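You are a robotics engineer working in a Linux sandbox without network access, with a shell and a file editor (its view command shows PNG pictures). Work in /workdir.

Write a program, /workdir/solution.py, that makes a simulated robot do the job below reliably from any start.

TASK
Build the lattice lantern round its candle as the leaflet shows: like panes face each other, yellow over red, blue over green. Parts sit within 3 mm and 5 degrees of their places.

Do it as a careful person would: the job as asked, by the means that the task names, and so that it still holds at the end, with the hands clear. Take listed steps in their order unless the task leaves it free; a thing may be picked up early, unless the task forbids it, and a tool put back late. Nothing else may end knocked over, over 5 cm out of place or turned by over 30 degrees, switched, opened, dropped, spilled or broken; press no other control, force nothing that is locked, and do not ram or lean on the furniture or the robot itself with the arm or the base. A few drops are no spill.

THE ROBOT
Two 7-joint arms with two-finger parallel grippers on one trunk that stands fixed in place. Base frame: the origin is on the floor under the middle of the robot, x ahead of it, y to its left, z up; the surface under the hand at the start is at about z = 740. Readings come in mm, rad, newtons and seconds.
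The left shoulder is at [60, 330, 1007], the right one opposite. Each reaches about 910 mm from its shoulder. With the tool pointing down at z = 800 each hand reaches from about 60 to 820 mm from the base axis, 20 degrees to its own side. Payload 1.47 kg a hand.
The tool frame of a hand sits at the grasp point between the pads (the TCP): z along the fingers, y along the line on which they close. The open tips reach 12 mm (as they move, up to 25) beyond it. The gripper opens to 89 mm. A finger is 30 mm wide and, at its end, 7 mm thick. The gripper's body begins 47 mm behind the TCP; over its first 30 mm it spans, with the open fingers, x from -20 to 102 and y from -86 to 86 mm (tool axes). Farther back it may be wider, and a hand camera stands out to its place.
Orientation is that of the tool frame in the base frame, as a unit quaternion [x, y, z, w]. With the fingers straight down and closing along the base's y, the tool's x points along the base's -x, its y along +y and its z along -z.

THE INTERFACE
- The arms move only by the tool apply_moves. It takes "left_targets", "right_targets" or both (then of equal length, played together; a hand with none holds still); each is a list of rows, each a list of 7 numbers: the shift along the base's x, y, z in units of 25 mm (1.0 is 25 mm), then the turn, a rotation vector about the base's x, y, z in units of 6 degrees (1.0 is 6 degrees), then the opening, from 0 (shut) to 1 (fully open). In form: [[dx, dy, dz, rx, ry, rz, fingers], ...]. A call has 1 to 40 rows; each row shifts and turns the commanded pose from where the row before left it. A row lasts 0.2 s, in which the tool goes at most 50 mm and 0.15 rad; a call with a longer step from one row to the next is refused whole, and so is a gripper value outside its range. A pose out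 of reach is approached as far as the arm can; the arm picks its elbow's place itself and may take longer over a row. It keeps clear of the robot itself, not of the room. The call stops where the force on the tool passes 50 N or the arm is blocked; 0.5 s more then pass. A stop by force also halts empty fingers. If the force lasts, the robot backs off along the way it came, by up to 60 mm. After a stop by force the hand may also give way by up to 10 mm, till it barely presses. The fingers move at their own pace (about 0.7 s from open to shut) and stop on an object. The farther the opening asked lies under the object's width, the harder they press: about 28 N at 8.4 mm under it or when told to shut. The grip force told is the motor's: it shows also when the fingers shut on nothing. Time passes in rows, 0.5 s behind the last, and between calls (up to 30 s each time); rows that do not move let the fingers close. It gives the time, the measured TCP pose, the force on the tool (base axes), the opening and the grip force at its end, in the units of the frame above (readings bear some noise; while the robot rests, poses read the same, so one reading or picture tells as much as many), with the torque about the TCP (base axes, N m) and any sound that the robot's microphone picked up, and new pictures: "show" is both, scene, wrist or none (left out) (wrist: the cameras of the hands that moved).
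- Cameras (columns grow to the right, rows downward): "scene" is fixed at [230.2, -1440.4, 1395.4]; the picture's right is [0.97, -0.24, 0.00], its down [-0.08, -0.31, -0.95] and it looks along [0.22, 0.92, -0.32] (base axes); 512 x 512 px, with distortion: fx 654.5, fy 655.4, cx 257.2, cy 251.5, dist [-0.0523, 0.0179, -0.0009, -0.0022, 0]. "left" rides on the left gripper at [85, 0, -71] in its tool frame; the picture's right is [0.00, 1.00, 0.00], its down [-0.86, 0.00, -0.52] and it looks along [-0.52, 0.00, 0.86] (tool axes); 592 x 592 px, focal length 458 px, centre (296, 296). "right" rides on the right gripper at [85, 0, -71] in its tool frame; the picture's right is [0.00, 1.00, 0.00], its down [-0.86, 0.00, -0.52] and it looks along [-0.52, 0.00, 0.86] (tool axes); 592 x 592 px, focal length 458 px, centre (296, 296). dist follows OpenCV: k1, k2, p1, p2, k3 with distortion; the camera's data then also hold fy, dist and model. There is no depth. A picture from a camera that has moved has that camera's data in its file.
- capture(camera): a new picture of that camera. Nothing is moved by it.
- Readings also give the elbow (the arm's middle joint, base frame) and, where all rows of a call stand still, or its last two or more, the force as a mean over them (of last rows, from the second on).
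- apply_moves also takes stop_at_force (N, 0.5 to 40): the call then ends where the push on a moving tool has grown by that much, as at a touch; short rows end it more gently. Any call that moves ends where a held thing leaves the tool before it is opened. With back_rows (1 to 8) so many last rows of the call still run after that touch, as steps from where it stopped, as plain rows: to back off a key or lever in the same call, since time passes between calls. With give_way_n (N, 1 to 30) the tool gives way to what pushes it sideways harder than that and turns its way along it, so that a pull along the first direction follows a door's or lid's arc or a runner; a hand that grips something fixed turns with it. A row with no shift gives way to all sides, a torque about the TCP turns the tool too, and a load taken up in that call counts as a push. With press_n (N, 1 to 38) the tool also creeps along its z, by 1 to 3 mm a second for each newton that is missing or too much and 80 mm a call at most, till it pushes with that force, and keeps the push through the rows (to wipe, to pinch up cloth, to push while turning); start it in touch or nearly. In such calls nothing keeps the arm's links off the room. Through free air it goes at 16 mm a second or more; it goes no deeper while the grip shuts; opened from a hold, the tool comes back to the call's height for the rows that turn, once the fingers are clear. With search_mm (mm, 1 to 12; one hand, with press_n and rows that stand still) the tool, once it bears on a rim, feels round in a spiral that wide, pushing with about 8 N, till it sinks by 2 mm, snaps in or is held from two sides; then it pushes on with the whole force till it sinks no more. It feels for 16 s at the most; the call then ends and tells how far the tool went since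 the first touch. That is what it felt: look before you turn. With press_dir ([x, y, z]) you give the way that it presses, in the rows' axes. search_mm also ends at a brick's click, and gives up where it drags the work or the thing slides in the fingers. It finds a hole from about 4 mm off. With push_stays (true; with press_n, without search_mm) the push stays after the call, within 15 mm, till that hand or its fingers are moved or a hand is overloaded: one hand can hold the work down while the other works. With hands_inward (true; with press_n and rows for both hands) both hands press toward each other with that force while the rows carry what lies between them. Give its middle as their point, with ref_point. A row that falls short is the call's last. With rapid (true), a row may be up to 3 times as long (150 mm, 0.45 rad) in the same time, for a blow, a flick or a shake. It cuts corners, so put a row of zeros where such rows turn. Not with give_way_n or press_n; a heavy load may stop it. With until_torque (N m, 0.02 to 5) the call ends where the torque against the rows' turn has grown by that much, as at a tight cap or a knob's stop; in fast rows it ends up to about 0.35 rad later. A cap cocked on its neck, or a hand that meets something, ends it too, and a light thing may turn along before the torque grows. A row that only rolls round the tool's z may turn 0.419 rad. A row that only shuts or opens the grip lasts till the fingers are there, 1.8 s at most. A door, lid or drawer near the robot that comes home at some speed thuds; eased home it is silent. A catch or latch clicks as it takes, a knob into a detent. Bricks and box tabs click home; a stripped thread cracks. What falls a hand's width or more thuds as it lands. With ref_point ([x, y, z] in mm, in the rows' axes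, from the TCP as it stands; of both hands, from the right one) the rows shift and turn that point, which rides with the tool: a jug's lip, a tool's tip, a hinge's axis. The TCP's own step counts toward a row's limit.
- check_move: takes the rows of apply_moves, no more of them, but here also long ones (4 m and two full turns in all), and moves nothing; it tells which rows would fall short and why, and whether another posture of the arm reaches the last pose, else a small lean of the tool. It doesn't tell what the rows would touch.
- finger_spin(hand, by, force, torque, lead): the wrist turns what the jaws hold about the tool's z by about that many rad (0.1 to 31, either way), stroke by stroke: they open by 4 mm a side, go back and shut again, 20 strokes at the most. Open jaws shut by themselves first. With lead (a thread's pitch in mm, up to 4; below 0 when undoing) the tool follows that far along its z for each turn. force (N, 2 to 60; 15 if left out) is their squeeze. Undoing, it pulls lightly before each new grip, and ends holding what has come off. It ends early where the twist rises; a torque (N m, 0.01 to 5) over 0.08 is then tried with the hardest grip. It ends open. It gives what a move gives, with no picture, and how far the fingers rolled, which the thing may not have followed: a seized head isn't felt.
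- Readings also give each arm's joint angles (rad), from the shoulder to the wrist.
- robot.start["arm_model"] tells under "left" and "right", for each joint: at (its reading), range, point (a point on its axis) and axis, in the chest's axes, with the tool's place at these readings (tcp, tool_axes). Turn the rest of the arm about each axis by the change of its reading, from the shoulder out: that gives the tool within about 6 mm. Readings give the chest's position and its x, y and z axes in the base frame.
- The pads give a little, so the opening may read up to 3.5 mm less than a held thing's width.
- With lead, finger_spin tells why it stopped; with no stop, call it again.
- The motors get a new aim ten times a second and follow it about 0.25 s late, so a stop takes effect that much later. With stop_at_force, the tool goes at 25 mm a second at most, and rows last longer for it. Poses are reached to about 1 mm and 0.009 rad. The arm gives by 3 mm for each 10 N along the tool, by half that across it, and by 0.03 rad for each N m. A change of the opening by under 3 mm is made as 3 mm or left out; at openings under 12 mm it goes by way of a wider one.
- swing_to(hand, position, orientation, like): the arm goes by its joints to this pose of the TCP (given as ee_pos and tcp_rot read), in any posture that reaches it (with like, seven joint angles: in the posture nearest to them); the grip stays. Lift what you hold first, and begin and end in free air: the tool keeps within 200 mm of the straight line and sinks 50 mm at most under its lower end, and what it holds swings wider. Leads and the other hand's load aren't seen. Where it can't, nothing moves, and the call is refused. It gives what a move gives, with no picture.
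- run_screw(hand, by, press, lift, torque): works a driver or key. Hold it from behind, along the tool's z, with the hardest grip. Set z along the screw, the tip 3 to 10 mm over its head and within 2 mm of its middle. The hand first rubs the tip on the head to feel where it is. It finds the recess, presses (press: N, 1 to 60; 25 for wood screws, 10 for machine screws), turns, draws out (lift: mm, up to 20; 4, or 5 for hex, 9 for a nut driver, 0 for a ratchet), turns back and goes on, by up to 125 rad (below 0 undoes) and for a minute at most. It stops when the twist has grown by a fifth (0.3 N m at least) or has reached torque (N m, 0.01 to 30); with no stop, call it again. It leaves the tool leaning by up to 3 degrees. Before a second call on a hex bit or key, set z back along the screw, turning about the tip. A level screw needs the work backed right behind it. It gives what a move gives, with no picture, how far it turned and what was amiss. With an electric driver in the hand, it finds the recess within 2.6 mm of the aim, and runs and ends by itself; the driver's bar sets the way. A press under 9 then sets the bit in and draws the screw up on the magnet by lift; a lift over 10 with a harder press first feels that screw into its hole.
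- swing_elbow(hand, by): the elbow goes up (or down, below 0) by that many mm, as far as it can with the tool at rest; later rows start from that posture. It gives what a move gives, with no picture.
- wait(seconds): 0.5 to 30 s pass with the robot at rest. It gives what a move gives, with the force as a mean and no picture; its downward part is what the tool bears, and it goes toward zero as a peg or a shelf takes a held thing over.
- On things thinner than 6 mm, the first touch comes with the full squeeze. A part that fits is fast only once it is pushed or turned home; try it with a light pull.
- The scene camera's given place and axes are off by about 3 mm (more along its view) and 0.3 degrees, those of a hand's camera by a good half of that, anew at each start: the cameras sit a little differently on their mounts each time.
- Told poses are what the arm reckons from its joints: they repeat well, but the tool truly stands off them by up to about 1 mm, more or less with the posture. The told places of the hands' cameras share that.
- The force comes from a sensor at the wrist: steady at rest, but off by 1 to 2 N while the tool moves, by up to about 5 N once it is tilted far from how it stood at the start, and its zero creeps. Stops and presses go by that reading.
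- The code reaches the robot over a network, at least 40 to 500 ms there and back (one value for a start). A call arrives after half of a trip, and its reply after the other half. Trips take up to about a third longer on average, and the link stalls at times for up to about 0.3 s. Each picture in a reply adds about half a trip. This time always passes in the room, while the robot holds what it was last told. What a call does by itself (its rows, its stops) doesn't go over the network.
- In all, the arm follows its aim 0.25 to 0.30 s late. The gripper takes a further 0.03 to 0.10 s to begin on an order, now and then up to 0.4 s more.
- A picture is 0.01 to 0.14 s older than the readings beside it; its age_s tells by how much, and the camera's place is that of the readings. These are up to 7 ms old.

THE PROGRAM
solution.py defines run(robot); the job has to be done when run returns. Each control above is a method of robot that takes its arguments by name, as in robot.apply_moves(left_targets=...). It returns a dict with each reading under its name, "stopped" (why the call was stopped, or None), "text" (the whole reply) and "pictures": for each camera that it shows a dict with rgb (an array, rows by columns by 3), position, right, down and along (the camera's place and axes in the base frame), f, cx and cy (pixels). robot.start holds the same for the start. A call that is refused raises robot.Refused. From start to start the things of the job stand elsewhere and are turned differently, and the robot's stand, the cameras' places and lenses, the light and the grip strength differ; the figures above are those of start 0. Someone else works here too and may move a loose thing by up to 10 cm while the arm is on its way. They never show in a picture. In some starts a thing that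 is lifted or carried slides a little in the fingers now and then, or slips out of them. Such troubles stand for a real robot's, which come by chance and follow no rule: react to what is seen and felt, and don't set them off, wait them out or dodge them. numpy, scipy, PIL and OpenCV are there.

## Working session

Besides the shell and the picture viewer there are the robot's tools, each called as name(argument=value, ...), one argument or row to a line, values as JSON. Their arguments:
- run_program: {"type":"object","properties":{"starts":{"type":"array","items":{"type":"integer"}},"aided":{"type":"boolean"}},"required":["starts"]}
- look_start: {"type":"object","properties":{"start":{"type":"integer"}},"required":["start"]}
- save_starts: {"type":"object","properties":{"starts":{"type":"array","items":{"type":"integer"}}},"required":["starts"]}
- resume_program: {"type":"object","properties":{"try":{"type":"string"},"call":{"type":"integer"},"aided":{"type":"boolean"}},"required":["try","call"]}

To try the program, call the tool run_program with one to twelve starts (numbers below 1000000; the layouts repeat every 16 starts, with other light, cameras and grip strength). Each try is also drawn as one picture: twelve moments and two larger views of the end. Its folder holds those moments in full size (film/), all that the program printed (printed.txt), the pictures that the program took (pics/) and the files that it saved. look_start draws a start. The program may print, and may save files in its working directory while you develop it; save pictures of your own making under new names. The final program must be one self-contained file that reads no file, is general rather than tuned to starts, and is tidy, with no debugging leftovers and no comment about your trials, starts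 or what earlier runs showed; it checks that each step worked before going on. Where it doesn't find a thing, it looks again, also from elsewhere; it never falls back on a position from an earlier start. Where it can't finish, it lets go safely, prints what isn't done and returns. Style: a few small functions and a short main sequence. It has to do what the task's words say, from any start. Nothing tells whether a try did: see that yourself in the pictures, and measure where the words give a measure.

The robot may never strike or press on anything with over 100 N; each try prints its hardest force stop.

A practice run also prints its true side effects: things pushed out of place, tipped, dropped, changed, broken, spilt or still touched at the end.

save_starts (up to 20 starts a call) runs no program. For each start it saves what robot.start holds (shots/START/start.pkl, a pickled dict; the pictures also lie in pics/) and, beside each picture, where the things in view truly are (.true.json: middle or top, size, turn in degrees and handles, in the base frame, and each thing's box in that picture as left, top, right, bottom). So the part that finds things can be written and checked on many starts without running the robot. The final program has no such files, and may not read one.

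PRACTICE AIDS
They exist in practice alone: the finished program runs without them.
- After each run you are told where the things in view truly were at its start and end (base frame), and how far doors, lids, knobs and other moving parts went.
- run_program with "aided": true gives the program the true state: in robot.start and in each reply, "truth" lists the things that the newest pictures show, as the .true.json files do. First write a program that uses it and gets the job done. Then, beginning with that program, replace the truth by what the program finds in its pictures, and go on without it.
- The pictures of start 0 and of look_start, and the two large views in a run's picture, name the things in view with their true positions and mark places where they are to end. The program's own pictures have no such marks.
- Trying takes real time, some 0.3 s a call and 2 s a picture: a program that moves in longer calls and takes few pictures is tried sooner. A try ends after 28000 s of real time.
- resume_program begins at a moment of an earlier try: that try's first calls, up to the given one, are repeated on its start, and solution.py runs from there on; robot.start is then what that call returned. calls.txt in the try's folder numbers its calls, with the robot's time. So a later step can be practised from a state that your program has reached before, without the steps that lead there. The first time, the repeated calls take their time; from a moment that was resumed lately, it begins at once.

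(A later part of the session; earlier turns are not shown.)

```bash
cd /workdir && wc -l dev/p*_*.py solution.py && grep -n "width - 14\|width-14\|SQUEEZE" dev/p*_*.py
```

```text
   220 dev/p1_shapes.py
   203 dev/p2_fit.py
   125 dev/p3_parts.py
   183 dev/p4_find.py
   270 dev/p5_arm.py
   217 dev/p6_bench.py
   447 dev/p7_job.py
    16 dev/pane_set.py
  1665 solution.py
  3346 total
dev/p7_job.py:116:        arm.set_fingers(max(0, grip.width - 14))
```

```bash
cd /workdir && sed -n 1,560p solution.py
```

```text
"""Builds the lattice lantern round its candle, in the order of the leaflet.

Things are found by their colours in the hand cameras' pictures and measured by
fitting their edges. Lengths are in mm and angles in degrees; a pose is a 4 x 4
matrix in the robot's base frame.
"""
import itertools
from contextlib import suppress
from dataclasses import dataclass, replace

import cv2
import numpy as np
from scipy.spatial import ConvexHull
from scipy.spatial.transform import Rotation

X, Y, Z = np.eye(3)


# ------------------------------------------------------------------ geometry

def shift(*offset):
    pose = np.eye(4)
    pose[:3, 3] = np.ravel(offset)
    return pose


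def lifted(pose, height):
    return shift(0, 0, height) @ pose


def turn(axis, degrees=1.0):
    pose = np.eye(4)
    pose[:3, :3] = cv2.Rodrigues(np.radians(np.asarray(axis, float) * degrees))[0]
    return pose


def inv(pose):
    return np.linalg.inv(pose)


def pos(pose):
    return pose[:3, 3].copy()


def carry(pose, points):
    return points @ pose[:3, :3].T + pose[:3, 3]


def rotvec(pose):
    return Rotation.from_matrix(pose[:3, :3]).as_rotvec(degrees=True)


def length(vectors):
    return np.linalg.norm(vectors, axis=-1)


def unit(vectors):
    return vectors / np.maximum(length(vectors), 1e-9)[..., None]


def heading(vector):
    return np.degrees(np.arctan2(vector[1], vector[0]))


def angle(a, b):
    return np.degrees(np.arccos(np.clip(unit(a) @ unit(b), -1, 1)))


def wrap(degrees, period=360):
    return (degrees + period / 2) % period - period / 2


def nudge(x):
    """The pose given by a shift x[:3] and a rotation vector x[3:6]."""
    pose = turn(x[3:6])
    pose[:3, 3] = x[:3]
    return pose


def about(frame, change):
    """A change that is given in a frame, as seen from the base frame."""
    return frame @ change @ inv(frame)


def difference(a, b):
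    """How far two poses lie apart, in mm and in degrees."""
    return length(pos(a) - pos(b)), length(rotvec(inv(a) @ b))


class Boxes:
    """Oriented boxes, each with a middle, three axes (rows) and half sizes."""

    def __init__(self, middles=(), axes=(), halves=()):
        self.middles = np.reshape(middles, (-1, 3))
        self.axes = np.reshape(axes, (-1, 3, 3))
        self.halves = np.reshape(halves, (-1, 3))

    @staticmethod
    def around(*pieces):
        low = np.array([p.min(0) for p in pieces])
        high = np.array([p.max(0) for p in pieces])
        return Boxes((low + high) / 2, [np.eye(3)] * len(pieces), (high - low) / 2)

    def at(self, pose):
        return Boxes(carry(pose, self.middles), self.axes @ pose[:3, :3].T, self.halves)

    def __add__(self, other):
        return Boxes(np.vstack([self.middles, other.middles]), np.vstack([self.axes, other.axes]),
                     np.vstack([self.halves, other.halves]))

    def corners(self):
        return self.middles[:, None] + (box(1, 1, 1) * self.halves[:, None]) @ self.axes

    def gap(self, other):
        """The least clearance to other boxes; below 0 where they overlap."""
        if not len(self.middles) or not len(other.middles):
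            return np.inf
        a, b = np.broadcast_arrays(self.axes[:, None], other.axes[None])
        crossed = np.cross(a[..., None, :], b[..., None, :, :]).reshape(*a.shape[:2], 9, 3)
        ways = unit(np.concatenate([a, b, crossed + 1e-6], 2)).swapaxes(2, 3)
        apart = np.abs((self.middles[:, None] - other.middles)[:, :, None] @ ways)
        apart -= self.halves[:, None, None] @ np.abs(a @ ways)
        apart -= other.halves[None, :, None] @ np.abs(b @ ways)
        return apart.max(3).min()

    def hide(self, points, eye, margin=0.0):
        """Which points the boxes hide from an eye."""
        origin = np.einsum("bij,bj->bi", self.axes, eye - self.middles)[..., None]
        rays = self.axes @ (points - eye).T + 1e-9
        half = (self.halves + margin)[..., None] * np.sign(rays)
        enter, leave = ((-half - origin) / rays).max(1), ((half - origin) / rays).min(1)
        return ((enter < leave) & (enter < 1) & (enter > 0)).any(0)


# -------------------------------------------------------------------- shapes

def box(x, y, z):
    """Corners of a box; a single number stands for a span from minus to plus."""
    spans = [(-s, s) if np.isscalar(s) else s for s in (x, y, z)]
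    return np.array(list(itertools.product(*spans)), float)


def hull(*pieces):
    return np.vstack(pieces)


def round_piece(*profile, sides=24):
    """Corners of a turned piece, from pairs of radius and height."""
    turns = np.arange(sides) * 2 * np.pi / sides
    return np.array([[r * np.cos(t), r * np.sin(t), z] for r, z in profile for t in turns])


def fourfold(piece):
    return [carry(turn(Z, 90 * k), piece).round(6) for k in range(4)]


class Shape:
    """A rigid thing made of convex pieces, with points along its edges.

    Marks are further pieces whose edges show but which hide nothing. Bulk is a
    rougher outline, for keeping clear of the thing.
    """

    def __init__(self, *pieces, marks=(), bulk=None):
        hulls = [ConvexHull(p) for p in pieces]
        planes = [np.unique(h.equations.round(5), axis=0) for h in hulls]
        self.planes = np.vstack(planes)
        self.firsts = np.cumsum([0] + [len(p) for p in planes[:-1]])
        self.corners = np.vstack(pieces)
        self.bulk = Boxes.around(*(bulk or [self.corners]))
        edges = np.vstack([self.edge_points(h) for h in hulls])
        edges = np.vstack([edges[self.exposed(edges)]] + [self.mark_points(m) for m in marks])
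        self.points, self.tangents, self.face_a, self.face_b = edges.swapaxes(0, 1)
        self.sharp = (self.face_a * self.face_b).sum(1) < 0.9
        cloud = np.random.default_rng(0).uniform(self.corners.min(0), self.corners.max(0), (3000, 3))
        self.filling = cloud[self.contains(cloud, 0.7)][:150]

    @staticmethod
    def spread(start, end, face_a, face_b):
        size = length(end - start)
        count = int(1.6 * np.sqrt(size) - 1)
        return [[start + (end - start) * (k + 0.5) / count, (end - start) / size, face_a, face_b]
                for k in range(count)]

    def edge_points(self, convex):
        normals, found = convex.equations[:, :3], []
        for i, k in np.ndindex(convex.neighbors.shape):
            j = convex.neighbors[i, k]
            if j > i and normals[i] @ normals[j] < 0.9999:
                ends = convex.points[np.delete(convex.simplices[i], k)]
                found += self.spread(*ends, normals[i], normals[j])
        return np.reshape(found, (-1, 4, 3))

    def mark_points(self, loop):
        found = []
        for start, end in zip(loop, np.roll(loop, 1, 0)):
            outward = unit((start + end) / 2 - loop.mean(0))
            found += self.spread(start, end, Z, unit(Z - outward))
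        return np.reshape(found, (-1, 4, 3))

    def exposed(self, edges):
        """Which edge points have both of their faces in the open."""
        points, _, a, b = edges.swapaxes(0, 1)
        cosine = (a * b).sum(1, keepdims=True)
        return ~(self.contains(points + 0.05 * a + 0.2 * unit(a * cosine - b))
                 | self.contains(points + 0.05 * b + 0.2 * unit(b * cosine - a)))

    def contains(self, points, depth=0.0):
        heights = points @ self.planes[:, :3].T + self.planes[:, 3]
        return (np.maximum.reduceat(heights, self.firsts, 1) < -depth).any(1)

    def hit(self, points, ways):
        """Which rays, from these points along these ways, meet the shape."""
        slopes = ways @ self.planes[:, :3].T + 1e-9
        reach = -(points @ self.planes[:, :3].T + self.planes[:, 3] + 0.02) / slopes
        enter = np.maximum.reduceat(np.where(slopes < 0, reach, 0), self.firsts, 1)
        leave = np.minimum.reduceat(np.where(slopes > 0, reach, np.inf), self.firsts, 1)
        return (np.maximum(enter, 0) < leave).any(1)


# ------------------------------------------------------------------ pictures

def ramp(values, low, high):
    return np.clip((values - low) / (high - low), 0, 1)


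def tints(rgb):
    """Red and blue against green, and the brightness, all as logarithms."""
    red, green, blue = cv2.split(np.log(cv2.GaussianBlur(np.float32(rgb), (0, 0), 0.7) + 8))
    return np.dstack([red - green, blue - green, green])


# How much a pixel looks like each material, from its tints less those of the table.
COLOURS = {
    "wood": lambda r, b, v: ramp(r + b / 2, 0.06, 0.14) * ramp(r, 0.0, 0.1) * ramp(r, 0.95, 0.7),
    "red": lambda r, b, v: ramp(r + b / 2, 0.3, 0.7) * ramp(r, 0.2, 0.4),
    "green": lambda r, b, v: ramp(r + b / 2, -0.1, -0.35) * ramp(r, -0.03, -0.15) * ramp(b, 0.25, 0.1),
    "blue": lambda r, b, v: ramp(b + r, 0.25, 0.5) * ramp(b, 0.2, 0.5) * ramp(v, -2.2, -1.8),
    "yellow": lambda r, b, v: ramp(r + b / 2, -0.08, -0.16) * ramp(b, -0.1, -0.3) * ramp(r, -0.35, -0.2),
    "brass": lambda r, b, v: np.maximum(COLOURS["yellow"](r, b, v), ramp(b, -0.25, -0.45) * ramp(r, -0.1, 0.1)),
    "white": lambda r, b, v: ramp(b - r, 0.15, 0.28) * ramp(b, 0.6, 0.45) * ramp(r, -0.5, -0.35) * ramp(v, -0.7, -0.35),
    "black": lambda r, b, v: ramp(v, -0.6, -1.2),
    "table": lambda r, b, v: ramp(abs(r + b / 2), 0.1, 0.06) * ramp(abs(b - 0.03), 0.28, 0.2) * ramp(v, -0.6, -0.4),
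    "any": lambda r, b, v: np.ones_like(v),
}


class View:
    """A picture from a hand's camera, with the tool's pose and the hands in it."""

    def __init__(self, picture, camera, hands):
        self.rgb = np.asarray(picture["rgb"], np.uint8)
        self.camera = camera
        self.told_tool = camera_pose(picture) @ inv(camera.told_mount)
        self.focal = picture["f"]
        self.centre = np.array([picture["cx"], picture["cy"]]) - 0.5
        self.hands = hands
        self.smooth = cv2.GaussianBlur(np.float32(self.rgb), (0, 0), 0.6)
        self.masks = {}

    @property
    def tool(self):
        return shift(self.camera.offset) @ self.told_tool

    @property
    def pose(self):
        return self.tool @ self.camera.mount

    def mask(self, colour):
        """How much each pixel looks like a material, from 0 to 255."""
        if colour not in self.masks:
            self.masks[colour] = np.uint8(255 * COLOURS[colour](*cv2.split(tints(self.rgb) - self.camera.table_tint)))
        return self.masks[colour]

    def pixels(self, seen):
        """Pixels of points that are given in the camera's frame."""
        return seen[..., :2] / np.maximum(seen[..., 2:], 1e-3) * self.focal + self.centre

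    def project(self, points):
        return self.pixels(carry(inv(self.pose), points))

    def shows(self, points, blockers):
        pixels = self.project(points)
        shown = ((pixels > 3) & (pixels < np.array(self.rgb.shape[1::-1]) - 4)).all(1)
        shown[shown] = ~blockers.hide(points[shown], pos(self.pose), 0.3)
        return shown

    def uncovered(self, boxes):
        """A mask of the pixels that none of the boxes falls on."""
        free = np.ones(self.rgb.shape[:2], np.float32)
        for corners in carry(inv(self.pose), boxes.corners()):
            if corners[:, 2].min() > 1:
                cv2.fillConvexPoly(free, cv2.convexHull(np.int32(self.pixels(corners))), 0)
        return free


def camera_pose(picture):
    pose = shift(picture["position"])
    pose[:3, :3] = Rotation.from_matrix(np.transpose([picture[k] for k in ("right", "down", "along")])).as_matrix()
    return pose


def sample(image, pixels):
    pixels = np.float32(np.clip(pixels, -1, 2000))
    return cv2.remap(image, pixels[..., 0], pixels[..., 1], cv2.INTER_LINEAR, borderMode=cv2.BORDER_REPLICATE)


# ------------------------------------------------------------- fitting edges

class Trace:
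    """The edges that a picture shows near those which a shape should have there."""

    def __init__(self, view, shape, colour, seen, blockers, radius):
        self.view = view
        self.points, self.normals, self.outline = self.visible_edges(shape, seen, blockers)
        self.origins = view.pixels(carry(seen, self.points))
        self.offsets = self.strengths = np.zeros((0, 1))
        if len(self.points):
            self.search(colour, radius)

    def visible_edges(self, shape, seen, blockers):
        eye = pos(inv(seen))
        sight = unit(eye - shape.points)
        facing = np.array([(shape.face_a * sight).sum(1), (shape.face_b * sight).sum(1)])
        contour = facing[0] * facing[1] <= 0
        keep = np.flatnonzero(contour | (shape.sharp & (facing.min(0) > 0.1)))
        keep = keep[~shape.hit(shape.points[keep], sight[keep])]
        keep = keep[self.view.shows(carry(self.view.pose @ seen, shape.points[keep]), blockers)]
        points, sight, tangents = shape.points[keep], sight[keep], shape.tangents[keep]
        outward = unit(np.cross(sight, tangents))
        outward *= np.where((outward * (shape.face_a + shape.face_b)[keep]).sum(1) < 0, -1, 1)[:, None]
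        outline = contour[keep] & ~shape.hit(points + 0.3 * outward + 200 * sight, -sight)
        here, along, beside = (self.view.pixels(carry(seen, points + way)) for way in (0, tangents, outward))
        normals = unit(along - here) @ [[0, 1], [-1, 0]]
        return points, normals * np.sign((normals * (beside - here)).sum(1))[:, None], outline

    def search(self, colour, radius):
        """Finds the steps in colour across each edge; on the outline, those that leave the material count most."""
        steps = np.arange(-radius - 3, radius + 3.1, 0.5)
        lines = self.origins[:, None] + steps[:, None] * self.normals[:, None]
        sideways = (self.normals @ [[0, 1], [-1, 0]])[:, None]
        profile = sum(sample(self.view.smooth, lines + k * sideways) for k in (-1.5, 0, 1.5)) / 3
        slope = length(np.roll(profile, -1, 1) - np.roll(profile, 1, 1))
        before, after = np.roll(slope, 1, 1), np.roll(slope, -1, 1)
        offsets = steps + 0.25 * (after - before) / np.maximum(2 * slope - before - after, 1e-6)
        strengths = slope ** 2 / (slope ** 2 + 7 ** 2) * ((slope > before) & (slope >= after))
        mask = sample(self.view.mask(colour), lines) / 255
        leaving = sum(np.roll(mask, k, 1) - np.roll(mask, -k, 1) for k in (2, 4, 6)) / 3
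        leaving = np.maximum(leaving, 0) * slope / cv2.dilate(slope + 1e-6, np.ones((1, 13)))
        strengths *= 0.25 + 0.75 * self.outline[:, None] * leaving
        best = 6 + np.argsort(-strengths[:, 6:-6], 1)[:, :4]
        self.offsets, self.strengths = (np.take_along_axis(a, best, 1) for a in (offsets, strengths))

    def across(self, seen):
        return ((self.view.pixels(carry(seen, self.points)) - self.origins) * self.normals).sum(1)

    def match(self, seen, width):
        """For each point, the way to the likeliest edge in pixels, and its weight."""
        errors = self.offsets - self.across(seen)[:, None]
        weights = self.strengths * np.exp(-0.5 * np.minimum((errors / width) ** 2, 50))
        best = np.arange(len(errors)), weights.argmax(1)
        return np.clip(errors[best], -50, 50), weights[best]


def align(sights, leeway, radii):
    """The parameters with which shapes lie best on their edges in the pictures.

    A sight is a view, a shape, its colour, what may hide it, and a function from the
    parameters to the shape's pose in the camera's frame. Leeway tells how far each
    parameter is likely to lie from 0.
    """
    leeway = np.asarray(leeway, float)
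    x, probes = np.zeros(len(leeway)), 0.01 * np.eye(len(leeway))
    for radius in radii:
        traces = []
        for view, shape, colour, blockers, seen in sights:
            trace = Trace(view, shape, colour, seen(x), blockers, radius)
            traces.append((trace, seen, np.array([trace.across(seen(x + p)) for p in probes]) / 0.01))
        for width in radius * np.array([0.6, 0.5, 0.4, 0.3, 0.3]):
            normal, pull = np.diag(leeway ** -2), -x / leeway ** 2
            for trace, seen, slopes in traces:
                errors, weights = trace.match(seen(x), width)
                weighted = slopes * weights * np.where(trace.outline, 1, min(1, 3 / radius)) / (1 + width ** 2)
                normal, pull = normal + weighted @ slopes.T, pull + weighted @ errors
            x = x + np.linalg.solve(normal, pull)
    return x


def sights_of(views, kind, pose, frame, blockers):
    """Sights of a part whose parameters are shifts along, and turns about, the axes of frame."""
    tail = inv(frame) @ pose
    return [(view, kind.shape, kind.colour, blockers + view.hands,
             lambda x, head=inv(view.pose) @ frame: head @ nudge(x) @ tail) for view in views]


def fit(views, kind, pose, frame, leeway, blockers, radii):
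    """Refines a part's pose. Leeway is given along and about the axes of frame."""
    return about(frame, nudge(align(sights_of(views, kind, pose, frame, blockers), leeway, radii))) @ pose


def edge_agreement(views, *pieces):
    """How well the pictures show the edges of some pieces, from 0 to 1.

    A piece is a kind of part, its pose and what may hide it.
    """
    edges = [np.zeros(4)]
    for view, (kind, pose, blockers) in itertools.product(views, pieces):
        seen = inv(view.pose) @ pose
        trace = Trace(view, kind.shape, kind.colour, seen, blockers + view.hands, 3)
        edges.append(trace.match(seen, 1.0)[1] * np.where(trace.outline, 1, 3))
    return np.sqrt(np.concatenate(edges)).mean()


def agreement(views, *pieces):
    """As edge_agreement, but less where the pieces do not show their colours."""
    filling = [np.zeros(4)]
    for view, (kind, pose, blockers) in itertools.product(views, pieces):
        inside = carry(pose, kind.shape.filling)
        shown = view.shows(inside, blockers + view.hands)
        filling.append(sample(view.mask(kind.colour), view.project(inside)[None])[0][shown] / 255)
    return edge_agreement(views, *pieces) * ramp(np.concatenate(filling).mean(), 0.0, 0.45)


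# ----------------------------------------------------------------- the parts

TABLE = 740.0
PITCH = 40.0
UPRIGHT, ON_SIDE, OVERTURNED = np.eye(4), turn(X, 90), turn(X, 131.5)
# Where the posts stand on their board, and the panes in their rack.
CUPS = np.outer([-84, -28, 28, 84], Y)
ROWS = np.outer([-60, -20, 20, 60], X)
SLOTS = np.vstack([ROWS - 55 * Y, ROWS + 55 * Y])


def spins(count, flips=False):
    return [turn(Z, 360 * k / count) @ turn(X, 180 * f) for f in range(1 + flips) for k in range(count)]


def rocked(degrees):
    """The pose of a pane that leans in its slot."""
    return about(shift(0, 0, -18), turn(X, degrees))


def sockets(half, height):
    return fourfold(np.array([[1, 1, 0], [-1, 1, 0], [-1, -1, 0], [1, -1, 0]]) * half + [PITCH, PITCH, height])


def base_shape():
    ring = round_piece((19.5, 0), (19.5, 9))
    return Shape(box(62, 62, (-24.5, 0)), box(64, 64, (-28, -24.51)), ring, marks=sockets(5.3, 0.05),
                 bulk=[box(63, 63, (-28, 0)), ring])


def post_shape():
    core = hull(box(5, 5, 65.5), box(3.7, 3.7, 68.5))
    corner = hull(box((2.5, 10), (2.5, 10), (-52, 53)), box((4.2, 10), (4.2, 10), (-55.5, 56.5)))
    return Shape(core, *fourfold(corner), bulk=[core, box(10, 10, (-55.5, 56.5))])


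def frame_shape():
    bars = fourfold(box((-53, 28), (28, 53), (-6, 7)))
    return Shape(*bars, marks=sockets(5.6, 7.05), bulk=bars)


def roof_shape():
    plug = hull(box(27, 27, (-5, 0)), box(24.5, 24.5, (-9, 0)))
    knob = round_piece((11, 33.5), (11, 47), (4, 51), sides=16)
    return Shape(plug, hull(box(50, 50, (0, 2.7)), box(9, 9, (0, 26.5))), knob,
                 bulk=[plug, box(50, 50, (0, 8)), box(41, 41, (8, 16)), box(27, 27, (16, 26)), knob])


def stand_shape():
    pieces = [box((-256, 33), 120, (0, 10))] + [round_piece((12.5, 10), (12.5, 22.5), sides=16) + cup for cup in CUPS]
    return Shape(*pieces, marks=[round_piece((7.5, 22.55), sides=12) + cup for cup in CUPS], bulk=pieces)


def rack_shape():
    board = box((-206, 83), 120, (0, 10))
    laths = [box((2.8, 8.7), 95, (10, 22.3)) * [side, 1, 1] + row for row in ROWS for side in (1, -1)]
    return Shape(board, *laths, bulk=[board] + [box(8.7, 95, (10, 22)) + row for row in ROWS])


@dataclass(eq=False)
class Kind:
    """A kind of part.

    Likenesses are the turns that leave it as it is. Rests are the ways it may lie:
    how it is tipped, after how much of a turn it looks the same again, and at which
    share of its height it shows best. Lookalikes are turns that are easily missed.
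    """
    name: str
    colour: str
    shape: Shape
    likenesses: list
    rests: list
    lookalikes: tuple = ()


PANE_SHAPE = Shape(hull(box(34.5, 2, (-22, 23)), box(32.5, 2, (-24, 25))))
RAIL_SHAPE = Shape(box(28.5, 6, 7), hull(box(34.5, 2, 5), box(32.5, 2, 7)))

BASE = Kind("base", "wood", base_shape(), spins(4), [(UPRIGHT, 90, 0.7)])
CANDLE = Kind("candle", "white", Shape(round_piece((15, -21), (15, 22))), spins(24),
              [(UPRIGHT, 1, 0.97), (ON_SIDE, 180, 0.6)])
POST = Kind("post", "wood", post_shape(), spins(4, True), [(UPRIGHT, 90, 0.8), (ON_SIDE, 180, 0.8)],
            (turn(Z, 30), turn(Z, -30)))
RAIL = Kind("rail", "wood", RAIL_SHAPE, spins(2, True), [(UPRIGHT, 180, 0.6)], (ON_SIDE,))
FRAME = Kind("top frame", "wood", frame_shape(), spins(4, True), [(UPRIGHT, 90, 0.9)])
ROOF = Kind("roof", "brass", roof_shape(), spins(4), [(UPRIGHT, 90, 0.2), (OVERTURNED, 360, 0.5)],
            (about(shift(16 * Z) @ inv(OVERTURNED), turn(Z, 180)),))
RED, GREEN, BLUE, YELLOW = PANES = [
    Kind(f"{colour} pane", colour, PANE_SHAPE, spins(2, True), [(UPRIGHT, 180, 0.95), (ON_SIDE, 180, 0.9)],
         (rocked(8), rocked(-8)))
    for colour in ("red", "green", "blue", "yellow")]
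STAND = Kind("board of the posts", "any", stand_shape(), [], [])
RACK = Kind("rack of the panes", "any", rack_shape(), [], [])


@dataclass(eq=False)
class Part:
    kind: Kind
    pose: np.ndarray

    @property
    def bulk(self):
        return self.kind.shape.bulk.at(self.pose)


def bulk_of(parts):
    return sum((part.bulk for part in parts), Boxes())


def wall(kind, sides, height):
    return [Part(kind, turn(Z, 90 * side) @ shift(0, PITCH, height)) for side in sides]


# The steps of the leaflet: each part with its place, from the middle of the base's top.
STEPS = [
    [Part(CANDLE, shift(0, 0, 22.5))],
    [Part(POST, spin @ shift(PITCH, PITCH, 55.5)) for spin in spins(4)],
    wall(RED, (0, 2), 24) + wall(GREEN, (1, 3), 24),
    wall(RAIL, (0, 2, 1, 3), 55),
    wall(BLUE, (1, 3), 86) + wall(YELLOW, (0, 2), 86),
    [Part(FRAME, shift(0, 0, 118.3))],
    [Part(ROOF, shift(0, 0, 126.5))],
]


# ------------------------------------------------------------ finding things

SEEN, LIKELY, SURE, CLEAR = 0.3, 0.36, 0.48, 0.58
ON_TABLE = [3, 3, 0.01, 0.001, 0.001, 2]
CELL = 2.0
MAP_CORNER, MAP_SIZE = np.array([220.0, -700.0]), (380, 700)


def colour_map(views, colour, height, blockers=Boxes()):
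    """How well the pictures agree, for each cell of a level plane, that the colour is there."""
    plane = np.array([[CELL, 0, MAP_CORNER[0]], [0, CELL, MAP_CORNER[1]], [0, 0, height], [0, 0, 1]])
    sums = 0
```

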